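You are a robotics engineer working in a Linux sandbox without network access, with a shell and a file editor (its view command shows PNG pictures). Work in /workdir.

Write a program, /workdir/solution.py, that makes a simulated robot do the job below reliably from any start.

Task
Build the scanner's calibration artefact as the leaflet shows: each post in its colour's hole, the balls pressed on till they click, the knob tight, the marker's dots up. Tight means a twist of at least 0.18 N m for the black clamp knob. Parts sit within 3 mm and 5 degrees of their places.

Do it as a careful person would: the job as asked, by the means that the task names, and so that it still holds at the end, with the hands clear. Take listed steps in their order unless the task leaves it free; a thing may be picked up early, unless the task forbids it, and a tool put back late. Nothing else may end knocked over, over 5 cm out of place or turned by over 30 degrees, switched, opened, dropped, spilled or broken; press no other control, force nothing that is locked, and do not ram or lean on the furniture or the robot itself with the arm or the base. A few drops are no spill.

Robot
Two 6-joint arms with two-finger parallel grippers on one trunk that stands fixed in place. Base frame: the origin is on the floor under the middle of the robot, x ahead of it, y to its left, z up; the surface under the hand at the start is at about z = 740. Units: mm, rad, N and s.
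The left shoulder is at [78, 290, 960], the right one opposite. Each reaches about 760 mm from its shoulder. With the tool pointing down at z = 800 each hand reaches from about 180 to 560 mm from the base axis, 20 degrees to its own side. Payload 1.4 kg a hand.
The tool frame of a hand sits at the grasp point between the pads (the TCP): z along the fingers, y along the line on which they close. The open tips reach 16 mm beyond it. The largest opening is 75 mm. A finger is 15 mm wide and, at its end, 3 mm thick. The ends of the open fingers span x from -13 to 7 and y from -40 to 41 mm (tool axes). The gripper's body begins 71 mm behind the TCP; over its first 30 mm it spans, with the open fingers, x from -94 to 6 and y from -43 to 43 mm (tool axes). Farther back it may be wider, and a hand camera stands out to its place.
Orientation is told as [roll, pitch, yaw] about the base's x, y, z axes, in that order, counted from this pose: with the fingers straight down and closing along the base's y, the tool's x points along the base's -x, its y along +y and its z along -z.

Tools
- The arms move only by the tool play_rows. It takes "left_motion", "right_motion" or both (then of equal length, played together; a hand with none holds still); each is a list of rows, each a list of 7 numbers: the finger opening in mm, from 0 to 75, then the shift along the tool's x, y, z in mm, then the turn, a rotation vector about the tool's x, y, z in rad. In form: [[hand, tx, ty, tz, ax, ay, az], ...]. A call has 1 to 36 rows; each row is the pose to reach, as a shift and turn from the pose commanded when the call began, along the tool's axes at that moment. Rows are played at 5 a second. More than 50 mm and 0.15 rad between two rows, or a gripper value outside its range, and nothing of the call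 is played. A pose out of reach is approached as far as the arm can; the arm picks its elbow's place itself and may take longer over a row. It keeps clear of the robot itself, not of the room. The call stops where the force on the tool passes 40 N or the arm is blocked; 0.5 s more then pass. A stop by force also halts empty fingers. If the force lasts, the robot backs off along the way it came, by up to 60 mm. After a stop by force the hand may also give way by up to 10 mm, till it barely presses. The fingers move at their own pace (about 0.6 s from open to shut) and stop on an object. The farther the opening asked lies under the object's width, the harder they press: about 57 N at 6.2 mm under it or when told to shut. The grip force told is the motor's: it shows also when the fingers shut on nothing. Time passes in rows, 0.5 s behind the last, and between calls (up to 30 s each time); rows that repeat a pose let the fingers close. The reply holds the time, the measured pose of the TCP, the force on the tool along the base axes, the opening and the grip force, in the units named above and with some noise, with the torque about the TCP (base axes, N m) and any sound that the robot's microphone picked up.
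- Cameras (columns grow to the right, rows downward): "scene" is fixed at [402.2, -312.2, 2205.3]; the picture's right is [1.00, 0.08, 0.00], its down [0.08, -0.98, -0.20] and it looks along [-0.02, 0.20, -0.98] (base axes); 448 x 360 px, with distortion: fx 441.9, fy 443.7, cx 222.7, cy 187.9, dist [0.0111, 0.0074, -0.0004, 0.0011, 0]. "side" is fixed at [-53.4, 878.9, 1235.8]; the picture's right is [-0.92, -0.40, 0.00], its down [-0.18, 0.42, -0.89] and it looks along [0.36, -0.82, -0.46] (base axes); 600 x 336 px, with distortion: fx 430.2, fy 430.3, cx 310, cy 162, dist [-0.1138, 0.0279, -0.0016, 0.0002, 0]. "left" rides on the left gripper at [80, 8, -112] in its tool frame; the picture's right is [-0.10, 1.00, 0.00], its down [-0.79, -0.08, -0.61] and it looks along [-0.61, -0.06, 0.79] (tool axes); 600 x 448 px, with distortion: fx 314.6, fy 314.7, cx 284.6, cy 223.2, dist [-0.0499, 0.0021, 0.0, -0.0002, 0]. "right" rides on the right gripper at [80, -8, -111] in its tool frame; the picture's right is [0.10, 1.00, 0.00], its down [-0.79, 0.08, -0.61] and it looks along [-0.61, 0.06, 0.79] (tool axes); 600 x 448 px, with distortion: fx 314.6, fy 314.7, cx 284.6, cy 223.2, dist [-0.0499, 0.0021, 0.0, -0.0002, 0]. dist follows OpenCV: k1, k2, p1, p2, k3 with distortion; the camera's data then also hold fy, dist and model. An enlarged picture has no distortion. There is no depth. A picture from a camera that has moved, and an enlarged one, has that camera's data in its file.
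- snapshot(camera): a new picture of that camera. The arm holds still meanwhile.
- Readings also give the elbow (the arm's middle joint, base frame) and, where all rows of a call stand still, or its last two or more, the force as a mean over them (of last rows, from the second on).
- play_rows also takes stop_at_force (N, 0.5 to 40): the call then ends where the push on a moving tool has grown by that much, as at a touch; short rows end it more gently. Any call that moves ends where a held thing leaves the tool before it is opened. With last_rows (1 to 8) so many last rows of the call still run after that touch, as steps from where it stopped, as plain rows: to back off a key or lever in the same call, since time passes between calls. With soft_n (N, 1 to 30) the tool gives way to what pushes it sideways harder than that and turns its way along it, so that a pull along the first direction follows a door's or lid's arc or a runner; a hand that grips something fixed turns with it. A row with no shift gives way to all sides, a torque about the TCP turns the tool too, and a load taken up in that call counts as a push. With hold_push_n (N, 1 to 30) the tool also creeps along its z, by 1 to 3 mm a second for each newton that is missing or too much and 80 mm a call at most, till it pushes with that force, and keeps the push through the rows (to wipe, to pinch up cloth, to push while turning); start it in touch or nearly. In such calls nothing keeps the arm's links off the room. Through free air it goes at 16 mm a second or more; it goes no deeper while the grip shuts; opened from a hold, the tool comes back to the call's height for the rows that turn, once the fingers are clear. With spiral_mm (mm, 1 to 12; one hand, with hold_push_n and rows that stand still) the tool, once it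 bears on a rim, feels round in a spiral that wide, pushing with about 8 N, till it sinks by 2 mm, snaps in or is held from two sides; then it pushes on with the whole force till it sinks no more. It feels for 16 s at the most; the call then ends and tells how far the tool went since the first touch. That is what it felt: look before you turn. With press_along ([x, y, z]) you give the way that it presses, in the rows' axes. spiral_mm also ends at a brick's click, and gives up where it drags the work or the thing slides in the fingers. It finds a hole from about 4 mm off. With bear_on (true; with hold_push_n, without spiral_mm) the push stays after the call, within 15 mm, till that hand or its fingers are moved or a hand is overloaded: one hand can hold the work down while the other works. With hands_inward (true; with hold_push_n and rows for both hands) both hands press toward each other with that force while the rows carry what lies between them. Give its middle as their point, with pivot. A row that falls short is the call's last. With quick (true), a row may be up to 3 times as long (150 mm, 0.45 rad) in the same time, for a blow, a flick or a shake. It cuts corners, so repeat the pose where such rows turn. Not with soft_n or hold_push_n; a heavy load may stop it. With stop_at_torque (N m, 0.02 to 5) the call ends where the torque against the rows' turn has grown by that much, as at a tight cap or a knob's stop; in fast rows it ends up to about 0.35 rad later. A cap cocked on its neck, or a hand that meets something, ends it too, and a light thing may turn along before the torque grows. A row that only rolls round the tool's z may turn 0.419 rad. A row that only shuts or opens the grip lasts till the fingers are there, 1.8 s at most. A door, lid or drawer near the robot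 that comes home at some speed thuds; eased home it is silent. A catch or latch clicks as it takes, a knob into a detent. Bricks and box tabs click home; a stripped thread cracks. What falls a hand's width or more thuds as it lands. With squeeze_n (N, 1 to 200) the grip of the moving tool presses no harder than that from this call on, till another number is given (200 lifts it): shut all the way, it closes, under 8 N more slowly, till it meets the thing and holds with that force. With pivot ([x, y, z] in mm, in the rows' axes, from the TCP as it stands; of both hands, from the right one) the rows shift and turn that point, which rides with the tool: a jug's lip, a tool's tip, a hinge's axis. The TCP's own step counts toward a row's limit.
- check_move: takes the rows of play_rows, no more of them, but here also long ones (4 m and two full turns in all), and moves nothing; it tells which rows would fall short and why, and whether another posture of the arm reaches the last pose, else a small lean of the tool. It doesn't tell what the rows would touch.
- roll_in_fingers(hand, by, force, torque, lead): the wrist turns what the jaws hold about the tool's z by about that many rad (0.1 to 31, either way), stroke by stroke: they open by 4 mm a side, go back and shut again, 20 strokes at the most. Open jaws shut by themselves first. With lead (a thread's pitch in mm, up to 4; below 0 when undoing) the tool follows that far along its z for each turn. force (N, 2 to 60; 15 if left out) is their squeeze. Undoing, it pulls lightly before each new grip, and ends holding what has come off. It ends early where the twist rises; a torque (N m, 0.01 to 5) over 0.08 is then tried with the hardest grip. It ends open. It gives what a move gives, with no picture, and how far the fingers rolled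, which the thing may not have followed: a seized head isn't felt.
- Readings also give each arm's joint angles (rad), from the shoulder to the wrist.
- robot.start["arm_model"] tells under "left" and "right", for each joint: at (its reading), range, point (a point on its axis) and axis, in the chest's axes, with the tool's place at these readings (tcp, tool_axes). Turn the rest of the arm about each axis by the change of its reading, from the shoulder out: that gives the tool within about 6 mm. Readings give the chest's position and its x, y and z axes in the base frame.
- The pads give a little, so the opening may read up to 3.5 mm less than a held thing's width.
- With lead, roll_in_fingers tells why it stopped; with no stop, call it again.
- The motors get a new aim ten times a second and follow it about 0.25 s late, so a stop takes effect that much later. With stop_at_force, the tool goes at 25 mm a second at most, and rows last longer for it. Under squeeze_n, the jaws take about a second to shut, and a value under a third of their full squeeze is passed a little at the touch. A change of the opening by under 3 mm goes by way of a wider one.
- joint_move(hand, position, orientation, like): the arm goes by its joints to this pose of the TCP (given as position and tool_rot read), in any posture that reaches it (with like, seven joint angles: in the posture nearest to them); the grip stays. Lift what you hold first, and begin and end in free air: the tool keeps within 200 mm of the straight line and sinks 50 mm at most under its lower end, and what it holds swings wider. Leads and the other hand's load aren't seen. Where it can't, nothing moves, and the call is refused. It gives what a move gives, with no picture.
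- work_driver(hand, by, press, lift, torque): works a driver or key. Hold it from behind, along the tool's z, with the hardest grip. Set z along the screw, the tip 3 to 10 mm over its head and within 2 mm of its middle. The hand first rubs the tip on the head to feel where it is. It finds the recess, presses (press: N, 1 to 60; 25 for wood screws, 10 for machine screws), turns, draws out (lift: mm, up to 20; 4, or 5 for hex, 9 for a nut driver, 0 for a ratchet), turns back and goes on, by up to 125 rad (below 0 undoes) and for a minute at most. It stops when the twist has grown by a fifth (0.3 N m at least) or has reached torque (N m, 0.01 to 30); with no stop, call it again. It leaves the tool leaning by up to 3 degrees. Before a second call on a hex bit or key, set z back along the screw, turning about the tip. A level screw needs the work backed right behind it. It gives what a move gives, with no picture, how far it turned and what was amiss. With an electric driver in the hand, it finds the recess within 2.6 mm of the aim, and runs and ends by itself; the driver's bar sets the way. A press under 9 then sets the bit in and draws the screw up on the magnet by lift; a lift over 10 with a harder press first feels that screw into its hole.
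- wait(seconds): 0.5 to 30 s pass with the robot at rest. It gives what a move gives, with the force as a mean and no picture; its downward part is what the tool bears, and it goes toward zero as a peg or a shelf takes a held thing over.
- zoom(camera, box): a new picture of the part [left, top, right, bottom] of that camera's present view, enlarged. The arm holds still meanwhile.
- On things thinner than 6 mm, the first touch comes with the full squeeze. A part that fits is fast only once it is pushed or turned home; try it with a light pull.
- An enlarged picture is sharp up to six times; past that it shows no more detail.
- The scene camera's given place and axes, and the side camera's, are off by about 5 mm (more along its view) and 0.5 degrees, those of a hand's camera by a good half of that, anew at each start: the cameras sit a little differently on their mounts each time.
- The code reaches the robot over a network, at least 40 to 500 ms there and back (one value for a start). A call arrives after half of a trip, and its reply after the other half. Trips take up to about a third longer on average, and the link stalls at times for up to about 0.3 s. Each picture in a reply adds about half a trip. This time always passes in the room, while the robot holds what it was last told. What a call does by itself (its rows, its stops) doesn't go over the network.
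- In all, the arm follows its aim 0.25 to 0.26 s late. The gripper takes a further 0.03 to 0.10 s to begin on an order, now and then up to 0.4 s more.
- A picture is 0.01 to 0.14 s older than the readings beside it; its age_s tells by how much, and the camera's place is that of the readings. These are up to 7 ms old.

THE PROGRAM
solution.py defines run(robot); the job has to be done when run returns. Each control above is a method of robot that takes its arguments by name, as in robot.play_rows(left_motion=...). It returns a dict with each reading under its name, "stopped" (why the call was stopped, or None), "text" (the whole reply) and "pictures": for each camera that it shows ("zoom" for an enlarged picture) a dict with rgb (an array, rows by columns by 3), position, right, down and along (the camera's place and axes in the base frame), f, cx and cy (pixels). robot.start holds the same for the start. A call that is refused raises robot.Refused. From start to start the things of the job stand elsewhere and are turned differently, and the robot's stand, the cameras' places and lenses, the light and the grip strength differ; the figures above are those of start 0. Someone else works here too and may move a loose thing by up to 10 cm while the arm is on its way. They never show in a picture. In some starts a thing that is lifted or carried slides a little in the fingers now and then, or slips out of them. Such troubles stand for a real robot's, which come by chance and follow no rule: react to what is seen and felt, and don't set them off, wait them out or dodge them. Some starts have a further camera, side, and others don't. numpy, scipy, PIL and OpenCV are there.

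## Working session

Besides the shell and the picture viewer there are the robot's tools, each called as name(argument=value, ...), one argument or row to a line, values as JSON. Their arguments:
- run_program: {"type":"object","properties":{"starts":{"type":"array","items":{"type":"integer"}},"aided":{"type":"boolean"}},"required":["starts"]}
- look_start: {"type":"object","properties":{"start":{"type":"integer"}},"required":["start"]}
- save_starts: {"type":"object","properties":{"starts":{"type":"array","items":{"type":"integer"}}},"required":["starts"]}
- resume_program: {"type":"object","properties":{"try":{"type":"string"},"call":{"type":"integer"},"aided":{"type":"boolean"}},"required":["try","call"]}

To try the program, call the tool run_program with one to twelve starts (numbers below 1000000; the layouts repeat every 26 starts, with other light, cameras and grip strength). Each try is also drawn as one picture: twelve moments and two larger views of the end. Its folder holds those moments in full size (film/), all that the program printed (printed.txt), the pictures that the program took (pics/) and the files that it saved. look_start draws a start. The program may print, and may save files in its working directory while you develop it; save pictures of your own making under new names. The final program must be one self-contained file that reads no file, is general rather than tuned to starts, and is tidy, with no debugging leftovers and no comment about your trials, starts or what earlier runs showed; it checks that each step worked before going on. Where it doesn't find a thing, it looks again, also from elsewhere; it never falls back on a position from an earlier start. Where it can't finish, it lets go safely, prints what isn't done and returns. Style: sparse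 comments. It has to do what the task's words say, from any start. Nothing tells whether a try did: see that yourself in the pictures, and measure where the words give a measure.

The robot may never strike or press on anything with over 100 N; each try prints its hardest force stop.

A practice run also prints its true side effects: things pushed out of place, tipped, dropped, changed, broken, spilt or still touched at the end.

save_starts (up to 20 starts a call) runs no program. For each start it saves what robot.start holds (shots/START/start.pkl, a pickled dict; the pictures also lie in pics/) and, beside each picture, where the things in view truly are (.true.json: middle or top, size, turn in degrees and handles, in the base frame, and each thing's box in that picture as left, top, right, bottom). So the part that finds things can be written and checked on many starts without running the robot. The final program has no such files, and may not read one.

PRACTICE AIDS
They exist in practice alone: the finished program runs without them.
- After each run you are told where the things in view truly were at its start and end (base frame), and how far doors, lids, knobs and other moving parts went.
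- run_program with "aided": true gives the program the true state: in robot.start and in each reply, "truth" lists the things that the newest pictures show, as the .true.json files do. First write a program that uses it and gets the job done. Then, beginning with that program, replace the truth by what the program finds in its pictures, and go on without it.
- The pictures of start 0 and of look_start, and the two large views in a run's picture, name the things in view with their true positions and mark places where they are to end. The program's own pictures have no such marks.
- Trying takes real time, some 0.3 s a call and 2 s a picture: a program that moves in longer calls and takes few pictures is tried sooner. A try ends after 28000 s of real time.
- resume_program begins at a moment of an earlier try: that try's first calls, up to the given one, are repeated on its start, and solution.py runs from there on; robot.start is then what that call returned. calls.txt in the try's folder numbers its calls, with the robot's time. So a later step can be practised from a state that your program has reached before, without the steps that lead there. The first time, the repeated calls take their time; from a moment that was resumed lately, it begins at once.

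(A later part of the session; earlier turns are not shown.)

```bash
cd /workdir && cat src/f_fit.py src/g_arm.py
```

```text
# Pictures: colours, and fitting a shape's edges to them.

HUES = {"red": -8.0, "orange": -53.0, "yellow": -76.0, "green": -143.0, "blue": 128.0}
VIVID, VB = 3.0, 0.8
TINTS = {"table": (-0.06, -0.075), "pale": (0.0, 0.0), "beige": (0.06, -0.145), "sky": (-0.135, 0.14)}


def ramp(x, low, high):
    return np.clip((x - low) / (high - low), 0, 1)


def chroma(rgb):
    L = np.log(rgb.astype(np.float32) + 8)
    return np.stack([L[..., 0] - L[..., 1], L[..., 2] - L[..., 1]], -1)


def colour_cast(rgb):
    """A camera's colour cast, from the pale green of the table."""
    px = rgb.reshape(-1, 3)
    c = chroma(px[(px.min(1) > 70) & (px.max(1) < 245)])
    c = c[(c.sum(1) < -0.07) & (c[:, 0] < 0.06)]
    counts, a, b = np.histogram2d(*c.T, bins=60, range=[[-0.4, 0.2], [-0.45, 0.15]])
    i, j = np.unravel_index(ndimage.gaussian_filter(counts, 1.2).argmax(), counts.shape)
    return np.array([a[i], b[j]]) + 0.005 - TINTS["table"]


def colour_map(rgb, cast, gain, name):
    """How much each pixel looks like the named colour, from 0 to 1."""
    c = chroma(rgb) - cast.astype(np.float32)
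    strength, level = np.hypot(c[..., 0], c[..., 1]), gain * rgb.mean(-1)
    if name == "dark":
        return ramp(level, 135, 85) * ramp(strength, 0.5, 0.3)
    if name in TINTS:
        off = np.hypot(c[..., 0] - TINTS[name][0], c[..., 1] - TINTS[name][1])
        glare = ramp(rgb.min(-1), 232, 246) * (name == "pale")
        return np.maximum(ramp(level, 55, 95) * ramp(off, 0.09, 0.035), glare)
    off = np.abs(wrap(np.degrees(np.arctan2(c[..., 1], c[..., 0])) - HUES[name], 360.0))
    strength = strength + 0.15 * ramp(level, 105, 85) * (name == "blue")
    return ramp(strength, 0.22, 0.6) * ramp(off, 32, 14) * ramp(rgb.max(-1), 15, 35)


def sample(image, uv):
    uv = uv.astype(np.float32)
    return cv2.remap(image, uv[..., 0], uv[..., 1], cv2.INTER_LINEAR, borderMode=cv2.BORDER_REPLICATE)


class Picture(View):
    def __init__(self, data, cast):
        super().__init__(data)
        self.cast, self.gain, self.maps = cast, data.get("gain", 1.0), {}
        self.smooth = cv2.GaussianBlur(self.rgb.astype(np.float32), (0, 0), 0.8)
        self.vivid = self.smooth + VIVID * cv2.GaussianBlur(self.smooth - self.smooth.mean(-1, keepdims=True), (0, 0), VB)

    def colour(self, name):
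        if name not in self.maps:
            self.maps[name] = colour_map(self.smooth, self.cast, self.gain, name).astype(np.float32)
        return self.maps[name]

    def cue(self, name):
        """A map that rises toward the named colour; a white thing in shade is still less green than the table."""
        if name != "pale":
            return self.colour(name)
        if "warm" not in self.maps:
            warmth = np.clip(chroma(self.smooth)[..., 0] - self.cast[0], -0.1, 0.03) / 0.07
            self.maps["warm"] = np.float32(0.5 * self.colour(name) + warmth)
        return self.maps["warm"]

    def grain(self):
        """Edge direction at each pixel, as a vector at twice its angle, at most 1 long."""
        if "grain" not in self.maps:
            gx, gy = (cv2.Sobel(self.vivid, -1, i, 1 - i) / 8 for i in (1, 0))
            v = np.dstack([(gx * gx - gy * gy).mean(-1), 2 * (gx * gy).mean(-1)])
            floor = (1.5 + 0.015 * self.smooth.mean(-1)) ** 2
            self.maps["grain"] = v / (np.linalg.norm(v, axis=-1) + floor)[..., None]
        return self.maps["grain"]


class Trace:
    """The edges of a shape at pose T (camera axes) as a picture should show them."""

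    def __init__(self, picture, shape, T, others, pixels=5.0):
        self.picture = picture
        self.scale = picture.f[0] / max(norm(apply(T, shape.middle)), 60.0)
        P, along, across, sides = shape.edges(inv(T)[:3, 3], max(pixels / self.scale, shape.reach / 40))
        Q = apply(T, P)
        keep = picture.inside(picture.pixel(Q), 4) & (Q[:, 2] > 30)
        for other, S in others:
            back = inv(S)
            for s in (-1.2, 1.2):
                keep &= other.first_hit(back[:3, 3], apply(back @ T, P + s * across))[0] > 0.99
        self.P, self.sides = P[keep], [side[keep] for side in sides]
        self.uv = picture.pixel(Q[keep])
        tangent = unit(picture.pixel(apply(T, self.P + 0.1 * along[keep])) - self.uv)
        normal = tangent[:, ::-1] * [1, -1]
        sign = ((picture.pixel(apply(T, self.P + 0.1 * across[keep])) - self.uv) * normal).sum(1)
        self.normal = normal * np.sign(sign)[:, None]
        self.outer = self.sides[0] != self.sides[1]

    def colour_terms(self):
        for name in set(self.sides[0]) | set(self.sides[1]):
            sign = (self.sides[1] == name) * 1.0 - (self.sides[0] == name)
            if name and sign.any():
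                yield name, sign

    def shifts(self, reach):
        """Score of each shift of the whole trace in the picture, and those shifts."""
        stride = max(1.0, reach / 20)
        axis = np.arange(-reach, reach + 0.1, stride)
        grid = np.stack(np.meshgrid(axis, axis), -1).reshape(-1, 2)
        blur = max(stride, 0.7 * self.scale, 1.0)
        pick = slice(None, None, 1 + len(self.uv) // 160)
        uv, n = self.uv[pick, None] + grid, self.normal[pick]
        double = np.c_[n[:, 0] ** 2 - n[:, 1] ** 2, 2 * n[:, 0] * n[:, 1]]
        score = (sample(cv2.GaussianBlur(self.picture.grain(), (0, 0), blur), uv) * double[:, None]).sum((0, 2))
        for name, sign in self.colour_terms():
            image = cv2.GaussianBlur(self.picture.cue(name), (0, 0), blur * 0.7)
            d = 1.5 * blur * n[:, None]
            score += 0.7 * sign[pick] @ (sample(image, uv + d) - sample(image, uv - d))
        return score / len(n), grid

    def peaks(self, reach, count=4):
        """Offsets and strengths of the best edges found across each point."""
        t = np.arange(-int(reach) - 4, int(reach) + 5.0)
        uv = self.uv[:, None] + t[:, None] * self.normal[:, None]
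        line = sample(self.picture.vivid, uv)
        slope = np.sqrt((((line[:, 2:] - line[:, :-2]) / 2) ** 2).mean(-1))[:, 2:-2]
        hint = np.zeros(slope.shape)
        for name, sign in self.colour_terms():
            m = sample(self.picture.cue(name), uv)
            hint += np.maximum(sign[:, None] * (m[:, 6:] - m[:, :-6]), -1.0 * (name != "pale"))
        floor = 1.0 + 0.012 * line.mean(-1)[:, 3:-3]
        strength = slope / (slope + floor) * np.where(self.outer[:, None], 0.55 + 0.45 * np.clip(hint * 1.5, -1, 1), 0.7)
        a, b, c = slope[:, :-2], slope[:, 1:-1], slope[:, 2:]
        strength = np.where((b > a) & (b >= c), strength[:, 1:-1], 0)
        offset = t[4:-4] + 0.5 * (a - c) / np.minimum(a - 2 * b + c, -1e-6)
        best = np.argsort(-strength, 1)[:, :count]
        return np.take_along_axis(offset, best, 1).clip(-reach - 1, reach + 1), np.take_along_axis(strength, best, 1)


class Fit:
    """The pose of a shape in a camera's axes, drawn from a guess to the edges in its pictures.

    sigma is the guess's doubt (shift and turn, along the shape's axes, about its middle); others hide it.
    """

    def __init__(self, pictures, shape, guess, sigma, others=(), search=0.0):
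        self.pictures, self.shape, self.others = pictures, shape, others
        self.middle = pose(shape.middle)
        self.guess, self.T = guess, guess
        self.prior = np.diag(np.asarray(sigma, float) ** -2) if np.ndim(sigma) == 1 else np.linalg.inv(sigma)
        self.support, self.count, self.info = 0.0, 0, self.prior
        if search:
            self.shift(search)
        for reach in (3.0, 1.5, 0.6, 0.0):
            self.settle(reach)

    def shift(self, search):
        trace = Trace(self.pictures[0], self.shape, self.T, self.others)
        if len(trace.P) > 8:
            reach = search * trace.scale
            score, grid = trace.shifts(reach)
            d = grid[np.argmax(score - 0.03 * (grid ** 2).sum(1) / reach ** 2)]
            mid = trace.uv.mean(0)
            self.T = pose(R=swing(trace.picture.ray(mid), trace.picture.ray(mid + d))) @ self.T

    def moved(self, x):
        return self.T @ self.middle @ twist(x) @ inv(self.middle)

    def settle(self, reach):
        rows = []
        for picture in self.pictures:
            trace = Trace(picture, self.shape, self.T, self.others)
            if len(trace.P) > 3:
                slopes = [((picture.pixel(apply(self.moved(x), trace.P)) - trace.uv) * trace.normal).sum(1) / x.sum()
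                          for x in np.diag([0.01] * 3 + [1e-4] * 3)]
                pixels = max(reach * trace.scale, 2.5)
                rows.append((np.array(slopes).T, *trace.peaks(pixels), np.full(len(trace.P), pixels)))
        if not rows:
            self.support, self.count = 0.0, 0
            return
        J, offset, strength, pixels = (np.concatenate(r) for r in zip(*rows))
        away = gap(self.guess @ self.middle, self.T @ self.middle)
        x, each = np.zeros(6), np.arange(len(J))
        for share in (0.8, 0.6, 0.45, 0.35, 0.3, 0.3):
            spread = share * pixels
            weight = strength * np.exp(-0.5 * ((offset - (J @ x)[:, None]) / spread[:, None]) ** 2)
            best = weight.argmax(1)
            w = weight[each, best] ** 2 / spread ** 2 * 0.5
            self.info = J.T @ (J * w[:, None]) + self.prior
            x = np.linalg.solve(self.info, J.T @ (w * offset[each, best]) - self.prior @ away)
        self.T = self.moved(x)
        self.support, self.count = float(weight[each, best].mean()), len(J)


# Moving an arm whose joints are soft and stick, and whose readings are off by a constant angle each.

STICK = np.radians([0.5, 1.5, 1.1, 0.9, 0.75, 0.85])
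DROOP = np.radians([0.0, -0.27, 0.0, 0.0, 0.0, 0.0])
PLAY = np.radians([0.2, 0.08, 0.0, 0.08, 0.1, 0.08])
STIFFNESS = np.array([80e3, 80e3, 80e3, 10e3, 10e3, 10e3])
PARK = np.array([-1.55, -0.25, 2.0, np.pi - 1.75, np.pi / 2, 0.0])


class Trouble(Exception):
    """A step went wrong and has to be taken again."""


class Lost(Trouble):
    """A thing is not where it was last seen."""


def read_pose(reply, hand):
    R = Rotation.from_euler("xyz", reply[hand + "_tool_rot"]).as_matrix() @ DOWN
    return pose(reply[hand + "_position"], R)


class Arm:
    def __init__(self, robot, hand):
        self.robot, self.hand = robot, hand
        self.offset, self.shift, self.mount = np.zeros(6), np.zeros(3), nominal_mount(hand)
        self.take(robot.start)
        self.aim, self.grip, self.slack = self.q.copy(), 75.0, np.zeros(6)
        self.lag = {way: DROOP + way * STICK for way in (-1, 1)}
        self.clicked, self.barred = False, []

    def take(self, reply):
        self.reply = reply
        self.q = ik(self.hand, read_pose(reply, self.hand))[0]
        self.width = reply[self.hand + "_grip_width"]

    def at(self, q):
        return shifted(fk(self.hand, q + self.offset), self.shift)

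    @property
    def T(self):
        return self.at(self.q + self.slack)

    def reach(self, T):
        T = np.array(T)
        T[..., :3, 3] -= self.shift
        return ik(self.hand, T, self.offset)

    def solve(self, T):
        """The readings for the nearest pose within reach."""
        return np.clip(self.reach(T)[0], Q_LOW + 0.04, Q_HIGH - 0.04)

    def jacobian(self, point):
        points, axes, _ = arm_frames(self.hand, self.q + self.offset)
        return np.vstack([np.cross(axes, point - self.shift - points).T, axes.T])

    def rows(self, path):
        start = fk(self.hand, self.aim)
        return [[float(self.grip), *map(float, gap(start, fk(self.hand, q)))] for q in path]

    def pace(self, path, step=45.0, spin=0.14):
        """The path with rows put in wherever it would go too fast."""
        paced, last = [], self.aim
        for q in path:
            q = np.clip(q, Q_LOW + 0.005, Q_HIGH - 0.005)
            for n in range(1, 200):
                part = np.linspace(last, q, n + 1)
                poses = [fk(self.hand, p) for p in part]
                d = np.array([gap(a, b) for a, b in zip(poses, poses[1:])])
                if np.linalg.norm(d[:, :3], axis=1).max() < step and np.linalg.norm(d[:, 3:], axis=1).max() < spin:
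                    break
            paced += list(part[1:])
            last = q
        return paced

    def play(self, path, grip=None, **options):
        self.grip = self.grip if grip is None else grip
        path = self.pace(path)
        motor, link = self.q, self.q + self.slack
        for q in path:
            motor = np.clip(motor, q - DROOP - STICK, q - DROOP + STICK)
            link = np.clip(link, motor - PLAY, motor + PLAY)
        self.slack = link - motor
        for i in range(0, len(path), 36):
            part = path[i:i + 36]
            self.take(self.robot.play_rows(**{self.hand + "_motion": self.rows(part)}, **options))
            self.aim = np.array(part[-1])
            self.clicked |= any(sound in self.reply["text"] for sound in ("snap", "click"))
            if self.reply["stopped"]:
                self.aim = self.q.copy()
                return self.reply["stopped"]
            if "out of reach" in self.reply["text"]:
                self.barred.append(self.T)
                self.regain()
                raise Trouble("the arm fell short")

    def regain(self):
        """After a row that fell short the commanded pose is unknown: rise, then go by the joints."""
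        rise = self.T[:3, :3].T @ [15, 0, 45]
        rows = [[float(self.grip), *(rise * k).tolist(), 0, 0, 0] for k in (0.3, 0.6, 1, 1)]
        self.take(self.robot.play_rows(**{self.hand + "_motion": rows}))
        self.sync()

    def allows(self, T):
        """Whether the robot's own body leaves room for a pose, and for a little play about it."""
        if any(norm(gap(B, T) * [1, 1, 1, 150, 150, 150]) < 50 for B in self.barred):
            return False
        q, high = self.solve(T), self.solve(shifted(T, [40, 0, 130]))
        ahead = np.r_[0, PARK[1:]] if self.aim[0] < -1.2 else self.aim
        path = [*np.linspace(self.aim, ahead, 4), *np.linspace(ahead, high, 14), self.solve(shifted(T, 60 * UP)), q]
        path += [self.solve(shifted(T, [-18, y, z])) for z in (-10, 45) for y in (-12, 12)]
        path += [q + 3 * STICK * [a, 0, 0, 1, b, b] for a, b in ((1, 1), (-1, -1), (1, -1), (-1, 1))]
        text = self.robot.check_move(**{self.hand + "_motion": self.rows(path)})["text"]
        return "robot's body" not in text

    def sync(self):
        q = np.clip(self.q + DROOP, Q_LOW + 0.05, Q_HIGH - 0.05)
        T = fk(self.hand, q)
        rot = Rotation.from_matrix(T[:3, :3] @ DOWN).as_euler("xyz")
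        self.take(self.robot.joint_move(hand=self.hand, position=T[:3, 3].tolist(), orientation=rot.tolist(),
                                        like=np.insert(q, 2, 0.0).tolist()))
        self.aim = np.array(q)

    def line(self, A, B, step):
        d = gap(A, B)
        n = max(1, int(np.ceil(max(norm(d[:3]), 300 * norm(d[3:])) / step)))
        return [self.solve(between(A, B, (i + 1) / n)) for i in range(n)]

    def lead(self, path):
        """Commands that make the sticking joints follow a path from where they are."""
        commands, at, lag = [], self.q.copy(), DROOP
        for q in path:
            moves = np.abs(q - at) > 0.2 * STICK
            lag = np.where(moves, np.where(q > at, self.lag[1], self.lag[-1]), lag)
            at = np.where(moves, q, at)
            commands.append(at + lag)
        return commands

    def glide(self, T, step=8.0, **options):
        line = [q - self.slack for q in self.line(self.T, T, step)]
        path = self.lead(line)
        return self.play([self.q + 0.8 * (path[0] - line[0])] + path + path[-1:], **options)

    def trim(self, dq):
        """Move single joints a little: each backs off, then comes at its goal from one side; q1 from above."""
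        way = np.sign(dq)
        way[1] = abs(way[1])
        goal = self.q + self.slack + dq + np.where(way, way * PLAY, -self.slack)
        last = goal + np.where(way > 0, self.lag[1], np.where(way < 0, self.lag[-1], DROOP))
        self.play([last - k * way * STICK for k in (3, 3, 2, 1, 0, 0)])
        for side, lag in self.lag.items():
            lag += 0.25 * (way == side) * np.clip(goal - self.q, -0.6 * STICK, 0.6 * STICK)

    def push(self, point, force, shake=1.0, roll=0.8):
        """Press straight down on point; the wrist shakes so that friction takes no side force."""
        q = self.q + DROOP - force / 0.88 * self.jacobian(point)[2] / STIFFNESS
        wrist = shake * STICK * [0, 0, 0, 1, 1, roll]
        beats = [q + k * wrist * [1, 1, 1, a, b, b] for k in (1.7, 1.4, 1.1) for a, b in ((1, 1), (-1, 1), (-1, -1), (1, -1))]
        return self.play([(self.aim + q) / 2, q] + (beats if shake else []) + [q, q])

    def relax(self):
        return self.play([self.q + DROOP] * 2)

    def squeeze(self, grip, **options):
        return self.play([self.aim], grip, **options)

    def settle(self, T):
        """Bring each joint near its angle for pose T. Tells whether anything had to move."""
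        for n in range(4):
            dq = self.solve(T) - self.q - self.slack
            dq *= np.abs(dq) > np.radians([0.3, 0.4, 0.6, 0.7, 0.6, 0.6])
            if not dq.any():
                break
            self.trim(dq)
        return n > 0

    def correction(self, point, goal, yaw=None, sink=True):
        """Turns of the wrist, and with sink of q1, that take a point of the tool to goal and its yaw to yaw's."""
        p = apply(self.T, point)
        J = self.jacobian(p)
        rows = [0, 1] + [2] * sink + [5] * (yaw is not None)
        joints = [3, 4] + [1] * sink + [5] * (yaw is not None)
        error = np.r_[goal - p, 0, 0, 0 if yaw is None else turn_of(yaw @ inv(self.T))[2]]
        dq = np.zeros(6)
        dq[joints] = np.linalg.solve(J[np.ix_(rows, joints)], error[rows])
        return dq, np.abs(dq) * np.r_[np.linalg.norm(J[:3, :5], axis=0), 60]

    def nudge(self, point, goal, yaw=None, sink=True, within=0.4):
        """Trim the wrist till its share of the correction is small. Tells whether anything had to move."""
        for n in range(9):
            dq, size = self.correction(point, goal, yaw, sink)
            dq *= (size > within * (1 + n / 8)) & (np.arange(6) > 2)
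            if not dq.any():
                break
            self.trim(dq)
        return n > 0

    def peck(self, point, depth):
        """Lower a point of the tool by depth with q1 alone."""
        first, down = self.q + DROOP, np.eye(6)[1]
        dq = depth / abs(self.jacobian(apply(self.T, point))[2, 1])
        return self.play([first + down * (0.8 * STICK if k == 0 else self.lag[1] - DROOP + k * dq)
                          for k in (0, 0.25, 0.5, 0.75, 1, 1)])
```

```bash
cd /workdir && cat src/h_world.py src/i_find.py src/j_plan.py
```

```text
class Thing:
    def __init__(self, kind, T):
        self.kind, self.shape, self.T = kind, SHAPES[kind], T

    @property
    def middle(self):
        return apply(self.T, self.shape.middle)


class Eye:
    """A hand's camera, and the calibration of its arm from sightings of things that were surveyed."""

    def __init__(self, robot, arm):
        self.robot, self.arm, self.sightings = robot, arm, []
        data = robot.start["pictures"][arm.hand]
        self.lens, self.cast = View(data), colour_cast(data["rgb"])
        self.told = inv(self.lens.T) @ read_pose(robot.start, arm.hand)
        fit = Fit([Picture(data, self.cast)], finger_shape(arm.width), inv(arm.mount), [2.0] * 3 + [0.004] * 3, search=5)
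        arm.mount = inv(fit.T)

    @property
    def T(self):
        return self.arm.T @ self.arm.mount

    def picture(self, at=None, span=None):
        """A picture from the hand; with at and span (mm), an enlarged one of that spot."""
        hand, lens = self.arm.hand, self.lens
        if at is None:
            reply = self.robot.snapshot(camera=hand)
        else:
            P = apply(inv(self.T), at)
            half = lens.size / 2 * np.clip(span * lens.f[0] / abs(P[2]) / lens.size[1], 0.2, 1.0)
            middle = np.clip(lens.pixel(P), half, lens.size - half)
            corners = [int(v) for v in (*(middle - half), *(middle + half))]
            reply = self.robot.zoom(camera=hand, box=corners)
        picture = Picture(reply["pictures"][hand if at is None else "zoom"], self.cast)
        before = self.arm.T  # dev
        self.arm.q = ik(hand, picture.T @ self.told)[0]
        if norm(gap(before, self.arm.T)[:3]) > 0.4: note("CREPT", self.arm.T[:3, 3] - before[:3, 3])  # dev
        picture.T = self.T
        return picture

    def hiding(self, things=()):
        """The hand and these things, in the camera's axes."""
        back = inv(self.T)
        return [(hand_shape(round(self.arm.width)), inv(self.arm.mount))] + [(t.shape, back @ t.T) for t in things]

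    def learn(self, seen, known, noise):
        """Fit the arm's offsets anew, with one more thing seen at one pose (camera axes) and known at another."""
        arm = self.arm
        self.sightings.append((arm.q + arm.slack, arm.mount @ seen, known, np.array(noise, float)))
        x = np.r_[arm.offset, arm.shift]
        prior = np.r_[np.full(6, 0.05), 10.0, 10.0, 1.5] ** -2
        for stage in range(5):
            A, b = np.diag(prior), -prior * x
            for q, X, W, sigma in self.sightings:
                points, axes, T = arm_frames(arm.hand, q + x[:6])
                S = T @ X
                J = np.c_[np.vstack([np.cross(axes, S[:3, 3] - points).T, axes.T]), np.eye(6)[:, :3]] / sigma[:, None]
                e = np.r_[W[:3, 3] - S[:3, 3] - x[6:], turn_of(W @ inv(S))] / sigma
                w = 1 / (1 + e @ e / 30) if stage > 1 else 1.0
                A, b = A + w * J.T @ J, b + w * J.T @ e
            x += np.linalg.solve(A, b)
        arm.offset, arm.shift = x[:6], x[6:]


def wide_fit(picture, shape, guess, others, search, rolls, sizes):
    """The best of several fits, started turned about the line of sight and nearer or farther."""
    middle, starts = apply(guess, shape.middle), []
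    for roll, size in itertools.product(rolls, sizes):
        T = shifted(pose(R=turn(roll * unit(middle))) @ guess, (size - 1) * middle)
        trace = Trace(picture, shape, T, others)
        if len(trace.P) > 8:
            score, grid = trace.shifts(search * trace.scale)
            mid = trace.uv.mean(0)
            starts.append((score.max(), pose(R=swing(picture.ray(mid), picture.ray(mid + grid[score.argmax()]))) @ T))
    fits = []
    for T in [T for _, T in sorted(starts, key=lambda s: -s[0])[:3]] or [guess]:
        for _ in range(2):
            fit = Fit([picture], shape, T, [15] * 3 + [0.08] * 3, others)
            T = fit.T
        fits.append(fit)
    return max(fits, key=lambda f: f.support)


def find_collar(fit, camera):
    """Turn a fitted ball so that its collar lies where the picture shows one; unseen, it stays as it was."""
    return fit


# Finding the kit in a picture from above.

def stitch(whole, tiles):
    """One large picture without distortion, from a camera's picture and its enlargements."""
    f = float(np.median([tile.f[0] for tile in tiles]))
    corners = np.vstack([tile.ray([[0, 0], tile.size - 1])[:, :2] * f for tile in tiles])
    low, high = corners.min(0).round(), corners.max(0).round()
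    uv = np.dstack(np.meshgrid(np.arange(low[0], high[0]), np.arange(low[1], high[1])))
    rays = np.dstack([uv / f, np.ones(uv.shape[:2])])
    coarse = sample(whole.rgb, whole.pixel(rays)).astype(np.float32)
    total, weights = 1e-3 * coarse, np.full(uv.shape[:2], 1e-3)
    for tile in tiles:
        at = tile.pixel(rays)
        weight = np.clip(np.minimum(at, tile.size - 1 - at).min(-1), 0, 8)
        part = cv2.remap(tile.rgb, *np.float32(at).transpose(2, 0, 1), cv2.INTER_CUBIC, borderMode=cv2.BORDER_REPLICATE)
        plain = (weight > 0) & (part.max(-1) < 245) & (coarse.max(-1) < 245)
        gain = np.median(coarse[plain].mean(-1) / (part[plain].mean(-1) + 1e-3)) if plain.any() else 1.0
        total, weights = total + part * (gain * weight)[..., None], weights + weight
    rgb = np.float32(total / weights[..., None])
    return dict(rgb=rgb, gain=160 / np.median(rgb[weights > 1]), f=f, cx=-low[0], cy=-low[1],
                position=whole.T[:3, 3], right=whole.T[:3, 0], down=whole.T[:3, 1], along=whole.T[:3, 2])


class Chart:
    """A picture redrawn as a map of the plane at height z; columns are x, rows are y."""

    def __init__(self, picture, z, step):
        self.z, self.step = z, step
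        self.xy = np.dstack(np.meshgrid(np.arange(120, 800, step), np.arange(-720, 720, step)))
        P = apply(inv(picture.T), np.dstack([self.xy, np.full(self.xy.shape[:2], z)]))
        uv = picture.pixel(P)
        self.seen = np.float32(picture.inside(uv) & (P[..., 2] > 0))
        rgb = sample(cv2.GaussianBlur(picture.smooth, (0, 0), 0.3 * step), uv)
        self.flat = Picture(dict(rgb=rgb, gain=picture.gain, f=1, cx=0, cy=0, position=UP,
                                 right=(1, 0, 0), down=(0, 1, 0), along=UP), picture.cast)
        self.grain = cv2.GaussianBlur(self.flat.grain() * self.seen[..., None], (0, 0), 0.7)

    def match(self, shape, T):
        """How well the shape, posed as T above the origin, fits at each point of the map."""
        n = int(np.abs(apply(T, shape.skin)[:, :2]).max() / self.step) + 4
        eye = apply(inv(T), [0, 0, 1e4])
        P, _, across, _ = shape.edges(eye, self.step)
        P, across = apply(T, P), unit((across @ T[:3, :3].T)[:, :2])
        low = P[:, 2] < self.z + 25
        kernel = np.zeros((2 * n + 1, 2 * n + 1, 2), np.float32)
        double = np.c_[across[:, 0] ** 2 - across[:, 1] ** 2, 2 * across[:, 0] * across[:, 1]]
        np.add.at(kernel, tuple((P[low, 1::-1] / self.step + n).round().astype(int).T), double[low] / low.sum())
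        heat = sum(cv2.filter2D(self.grain[..., k], -1, kernel[..., k]) for k in (0, 1))
        cells = np.dstack([*np.meshgrid(*[np.arange(-n, n + 1) * self.step] * 2), np.full(kernel.shape[:2], self.z)])
        names = shape.colours(eye, apply(inv(T), cells.reshape(-1, 3)))[1]
        colours = set(names) - {""}
        for name in colours:
            mask = np.float32(names == name).reshape(kernel.shape[:2])
            rim = cv2.dilate(mask, np.ones((7, 7))) - cv2.dilate(mask, np.ones((3, 3)))
            kernel = mask / mask.sum() - 0.5 * rim / max(rim.sum(), 1)
            heat += cv2.filter2D(self.flat.colour(name) * self.seen, -1, kernel) / len(colours)
        return heat


def likeness(picture, shape, T, others=()):
    """How well the picture shows the shape's colours at pose T (camera axes), where no other thing explains them."""
    uv = picture.pixel(apply(T, shape.skin))
    uv = np.dstack(np.meshgrid(*np.linspace(uv.min(0), uv.max(0), 40).T)).reshape(-1, 2)
    uv = uv[picture.inside(uv)]
    if not len(uv):
        return 0.0
    rays, back = picture.ray(uv), inv(T)
    t, names = shape.colours(back[:3, 3], apply(back, rays))
    news = np.ones(len(uv))
    for other, S in others:
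        depth, behind = other.colours(inv(S)[:3, 3], apply(inv(S), rays))
        news[behind == names] = 0.3
        names[depth < t] = ""
    shares = [(sample(picture.colour(name), uv[None])[0] * news)[names == name].mean()
              for name in set(names) - {""} if (names == name).sum() > 12]
    return float(np.mean(shares)) if shares else 0.0


def ground(things, P, solids=None):
    """Height of whatever lies under the points; solids=1 leaves out what stands up from a plate."""
    z = np.full(len(P), TABLE_Z)
    for thing in things:
        back = inv(thing.T)
        eye = apply(back, [*P[:, :2].mean(0), 1e5])
        for solid in thing.shape.solids[:solids]:
            enter, leave = solid.cut(eye, apply(back, P * [1, 1, 0]) - eye)
            z = np.where(enter < leave, np.maximum(z, 1e5 * (1 - enter)), z)
    return z


def resting(kind, R, xy, supports):
    """The pose of a part, turned by R, with its middle over xy and lying on the supports."""
    shape = SHAPES[kind]
    P = (shape.skin - shape.middle) @ R.T
    foot = np.array([*xy, 0.0])
    if is_round(kind):
        z = ground(supports, foot + circle(np.zeros(3), UP, 5, 5, 8)[0], 1)
        foot[2] = np.median(z)
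    else:
        sole = P[P[:, 2] < P[:, 2].min() + 1]
        sole = np.vstack([sole * k for k in (1, 0.85, 0.7, 0.5, 0.3)])
        A = np.c_[sole[:, :2], np.ones(len(sole))]
        a, b, foot[2] = optimize.linprog([0, 0, 1], -A, -ground(supports, sole + foot), bounds=(None, None)).x
        R = swing(UP, [-a, -b, 1]) @ R
    return pose(foot - P[:, 2].min() * UP - R @ shape.middle, R)


def doubt(T, shift, lift, tilt, spin):
    """Covariance of a pose that is sure to these amounts along and about the room's axes."""
    R = np.kron(np.eye(2), T[:3, :3])
    return R.T @ np.diag(np.square([shift, shift, lift, tilt, tilt, spin])) @ R


def peaks(heat, count, apart):
    heat, found = heat.copy(), []
    for _ in range(count):
        row, column = np.unravel_index(heat.argmax(), heat.shape)
        found.append((row, column))
        cv2.circle(heat, (int(column), int(row)), int(apart), -9.0, -1)
    return found


def find(picture, kind, count, known, rests=None):
    """The likeliest things of a kind in a picture, with their scores; known things hide or carry them."""
    shape, camera = SHAPES[kind], inv(picture.T)
    loose = family(kind) in RESTS
    step, pitch = (1.5, 10) if loose else (3.0, 2)
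    others = [(t.shape, camera @ t.T) for t in known]
    supports = [t for t in known if family(t.kind) in ("tray", "base")]
    found = []
    for R in rests or [np.eye(3)]:
        if loose:
            T = resting(kind, R, (0, 0), [])
            z = 4 + (apply(T, shape.middle)[2] if is_round(kind) else apply(T, shape.skin)[:, 2].max())
        else:
            T = pose([0, 0, TABLE_Z + PLATE * (kind == "base")])
            z = apply(T, shape.middle)[2]
        span = {"base": (0, 360), "tray": (-30, 30), "leaflet": (-30, 30)}.get(family(kind), (0, 180))
        yaws = np.radians(np.arange(*span, pitch + (kind == "base")))
        if is_round(kind) and abs(R[2, 2]) > 0.99:
            yaws = yaws[:1]
        chart = Chart(picture, z, step)
        heat, best = np.full(chart.seen.shape, -9.0, np.float32), np.zeros(chart.seen.shape)
        for yaw in yaws:
            here = chart.match(shape, pose(R=rz(yaw)) @ T)
            best[here > heat], heat = yaw, np.maximum(heat, here)
        if loose:
            P = np.dstack([chart.xy, np.full(heat.shape, z)]).reshape(-1, 3)
            for t in known:
                if t.kind == "leaflet":
                    back = inv(t.T)
                    heat[np.isfinite(t.shape.first_hit(apply(back, picture.T[:3, 3]), apply(back, P))[0]).reshape(heat.shape)] = -9
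        for cell in peaks(heat, count + (6 if loose else 1), 20 / step):
            flips = (0, np.pi) if loose and len(yaws) > 1 and abs(R[2, 2]) < 0.99 else (0,)
            tall = family(kind) == "post" and len(yaws) == 1
            slant = (picture.T[:2, 3] - chart.xy[cell]) / (picture.T[2, 3] - z)
            for flip, rise in itertools.product(flips, (-20, 0, 20) if tall else (0,)):
                turned, xy = rz(best[cell] + flip) @ R, chart.xy[cell] + rise * slant
                S = resting(kind, turned, xy, supports) if loose else pose([*xy, T[2, 3]], turned)
                for search in (8 if tall else 4, 0):
                    fit = Fit([picture], shape, camera @ S, doubt(S, 8, 0.5, 0.01, 0.15), others, search)
                    S = picture.T @ fit.T
                    if loose:
                        S = resting(kind, rz(turn_of(S[:3, :3] @ turned.T)[2]) @ turned, apply(S, shape.middle)[:2], supports)
                odds = 1.0 if R[2, 2] > 0.99 or family(kind) == "post" else 0.75
                found.append((odds * fit.support * likeness(picture, shape, fit.T, others), Thing(kind, S)))
    kept = []
    for score, thing in sorted(found, key=lambda f: -f[0]):
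        if all(norm(thing.middle - t.middle) > 16 for _, t in kept):
            kept.append((score, thing))
    return kept


# Room for the hands, and the choice of grips.

CELL, CORNER = 2.0, np.array([-300.0, -1000.0])
SWELL = (3, 6, 12, 24)
LEANS = {"ball": 0.42, "knob": 0.0}


class Relief:
    """The heights of everything in the room, as maps swollen sideways by several margins."""

    def __init__(self, things):
        xy = CORNER + CELL * np.dstack(np.meshgrid(np.arange(650), np.arange(1000), indexing="ij"))
        x, y = xy[..., 0], np.abs(xy[..., 1])
        z = np.select([np.hypot(x - 60, y - 300) < 55, (x < 150) & (y < 435)], [1000, 855], TABLE_Z).astype(np.float32)
        for thing in things:
            P = apply(thing.T, thing.shape.skin)
            (a, b), (c, d) = self.cell(P.min(0) - 4), self.cell(P.max(0) + 4)
            part = xy[a:c, b:d].reshape(-1, 2)
            if len(part):
                z[a:c, b:d] = np.maximum(z[a:c, b:d], ground([thing], np.c_[part, part[:, 0]]).reshape(c - a, d - b))
        self.maps = [cv2.dilate(z, cv2.getStructuringElement(cv2.MORPH_ELLIPSE, (r + 1 - r % 2,) * 2)) for r in SWELL]

    @staticmethod
    def cell(P):
        return np.clip((P[..., :2] - CORNER) / CELL + 0.5, 0, [649, 999]).astype(int)

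    def clearance(self, P, level):
        """How far points lie above whatever is near them."""
        cells = self.cell(P)
        return P[..., 2] - self.maps[level][cells[..., 0], cells[..., 1]]


@functools.lru_cache(None)
def hand_points(width):
    """Points on the fingers, the body, the camera and the wrist, and the room that each needs below it."""
    palm = [(x, y, -66) for x in np.linspace(-94, 6, 7) for y in np.linspace(-45, 45, 7)]
    lumps = [Globe(r, at).skin() for r, at in ((38, (88, 0, -122)), (52, WRIST_IN_TOOL), (55, (-44, 0, -240)))]
    P = np.unique(np.vstack([hand_shape(width).skin, palm, *lumps]).round(1), axis=0)
    return P, 1.2 + 0.045 * (16 - P[:, 2])


def part_width(kind):
    return float(np.ptp(SHAPES[kind].skin[:, 1]))


def opening(kind):
    return min(75, round(part_width(kind)) + 18)


def symmetries(kind):
    n = 24 if is_round(kind) else 4 if kind == "marker" else 2
    return np.array([pose(R=rz(2 * np.pi * k / n)) for k in range(n)])


@functools.lru_cache(None)
def grips(kind):
    """Tool poses in the part's axes, all closing along its y, and how poor a hold each one gives."""
    top = SHAPES[kind].skin[:, 2].max()
    points = {"block": [(x, z, 11, abs(x) / 15 + (z - 6) / 4) for x in (-14, 0, 14) for z in (6, 7.5, 9, 10.5)],
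              "marker": [(x, z, d, abs(x) / 10 + abs(z - 11) / 8 + d / 10) for x in (-6, 0, 6) for z in (11, 15) for d in (7, 11)],
              "knob": [(0, 18, d, d / 10) for d in (7, 11)],
              "ball": [(0, BALL_Z, d, d / 6) for d in (4, 8)],
              "post": [(0, z, d, d / 6 + abs(z - 0.62 * top) / 40) for z in np.arange(top - 16, 27, -7) for d in (4, 10, 12)]}
    hand = hand_points(opening(kind))[0]
    poses, costs = [], []
    for x, z, depth, cost in points[family(kind)]:
        for lean in np.radians(np.arange(-48, 49, 6) if family(kind) == "block" else np.arange(-180, 180, 6)):
            G = pose([x, 0, z], tool_axes(0, lean)) @ pose([2, 0, -depth])
            if SHAPES[kind].distance(apply(G, hand)).min() > 4:
                poses.append(G)
                costs.append(cost)
    return np.array(poses), np.array(costs)


def stance_cost(arm, relief, T, width, lean=0.25, spare=0.05):
    """How poor each of a stack of tool poses is: little reach or room to spare, or leaning otherwise than by lean."""
    higher = T.copy()
    higher[..., 2, 3] += 35
    margin = np.minimum(arm.reach(T)[1], arm.reach(higher)[1] + 0.03)
    able = (margin > spare) & (T[..., 2, 2] < 3 * (0.05 - spare) - 0.55)
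    cost = np.full(margin.shape, np.inf)
    if able.any():
        S, (points, room) = T[able], hand_points(width)
        P = np.einsum("nij,kj->nki", S[:, :3, :3], points) + S[:, None, :3, 3]
        free = [(relief.clearance(P, level) > room).all(1) for level in range(3)]
        leans = np.arctan2(-S[:, 2, 0], -S[:, 2, 2])
        q = arm.reach(S)[0]
        cost[able] = (np.select(free[::-1], [0, 0.7, 3], np.inf) + 4 * ramp(margin[able], 0.2, 0.05) ** 2 + 0.3 * np.abs(q[:, 5]) +
                      np.abs(q[:, 4] - np.pi / 2) + 4 * (leans - lean) ** 2 + 20 * S[:, 2, 1] ** 2)
    return cost


class Rest:
    """A part's pose, with the cost of holding it there for each arm, grip and equivalent pose."""

    def __init__(self, arms, relief, kind, T, lean=0.25):
        self.poses = T @ symmetries(kind)
        self.tools = self.poses[None] @ grips(kind)[0][:, None]
        self.cost = np.array([stance_cost(arm, relief, self.tools, opening(kind), lean) for arm in arms])

    def ban(self, a, T):
        near = np.linalg.norm(self.tools[..., :3, 3] - T[:3, 3], axis=-1) < 10
        self.cost[a][near & ((self.tools[..., :3, :3] * T[:3, :3]).sum((-1, -2)) > 2.97)] = np.inf


Move = collections.namedtuple("Move", "cost part arm grip target final")


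def plan(arms, relief, part, goal, spots, allowed):
    """The first move of the cheapest way to the goal, if need be by way of rests on the table."""
    kind = part.kind
    G, holds = grips(kind)
    here = Rest(arms, relief, kind, part.T)
    rests = [Rest(arms, relief, kind, goal, LEANS.get(kind, 0.25))]
    rests[0].cost *= 1.5
    for _ in range(40):
        best = np.array([rest.cost.min(-1) for rest in rests])
        left = np.r_[0, np.full(len(rests) - 1, np.inf)]
        for _ in range(3):
            left[1:] = (best[1:] + (best + left[:, None, None]).min(0) + holds).min((1, 2)) + 4
        total = best + left[:, None, None] + here.cost.min(-1) + holds
        n, a, g = np.unravel_index(total.argmin(), total.shape)
        if total[n, a, g] > 10 and len(rests) == 1 and len(spots):
            for R in RESTS[family(kind)][:2 if part.T[2, 2] < -0.3 else 1]:
                for yaw in np.radians([0] if is_round(kind) and R[2, 2] > 0.99 else np.arange(0, 180, 30)):
                    T = resting(kind, rz(yaw) @ R, (0, 0), [])
                    rests += [Rest(arms, relief, kind, shifted(T, [*xy, 0])) for xy in spots]
            continue
        if not np.isfinite(total[n, a, g]):
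            break
        ends = [(rest, rest.cost[a, g].argmin()) for rest in (here, rests[n])]
        refused = [(rest, s) for rest, s in ends if not allowed(arms[a], rest.tools[g, s])]
        for rest, s in refused:
            rest.ban(a, rest.tools[g, s])
        if not refused:
            grip = inv(part.T) @ here.tools[g, ends[0][1]]
            return Move(total[n, a, g], part, arms[a], grip, rests[n].tools[g, ends[1][1]] @ inv(grip), n == 0)
    return Move(np.inf, part, None, None, None, False)
```

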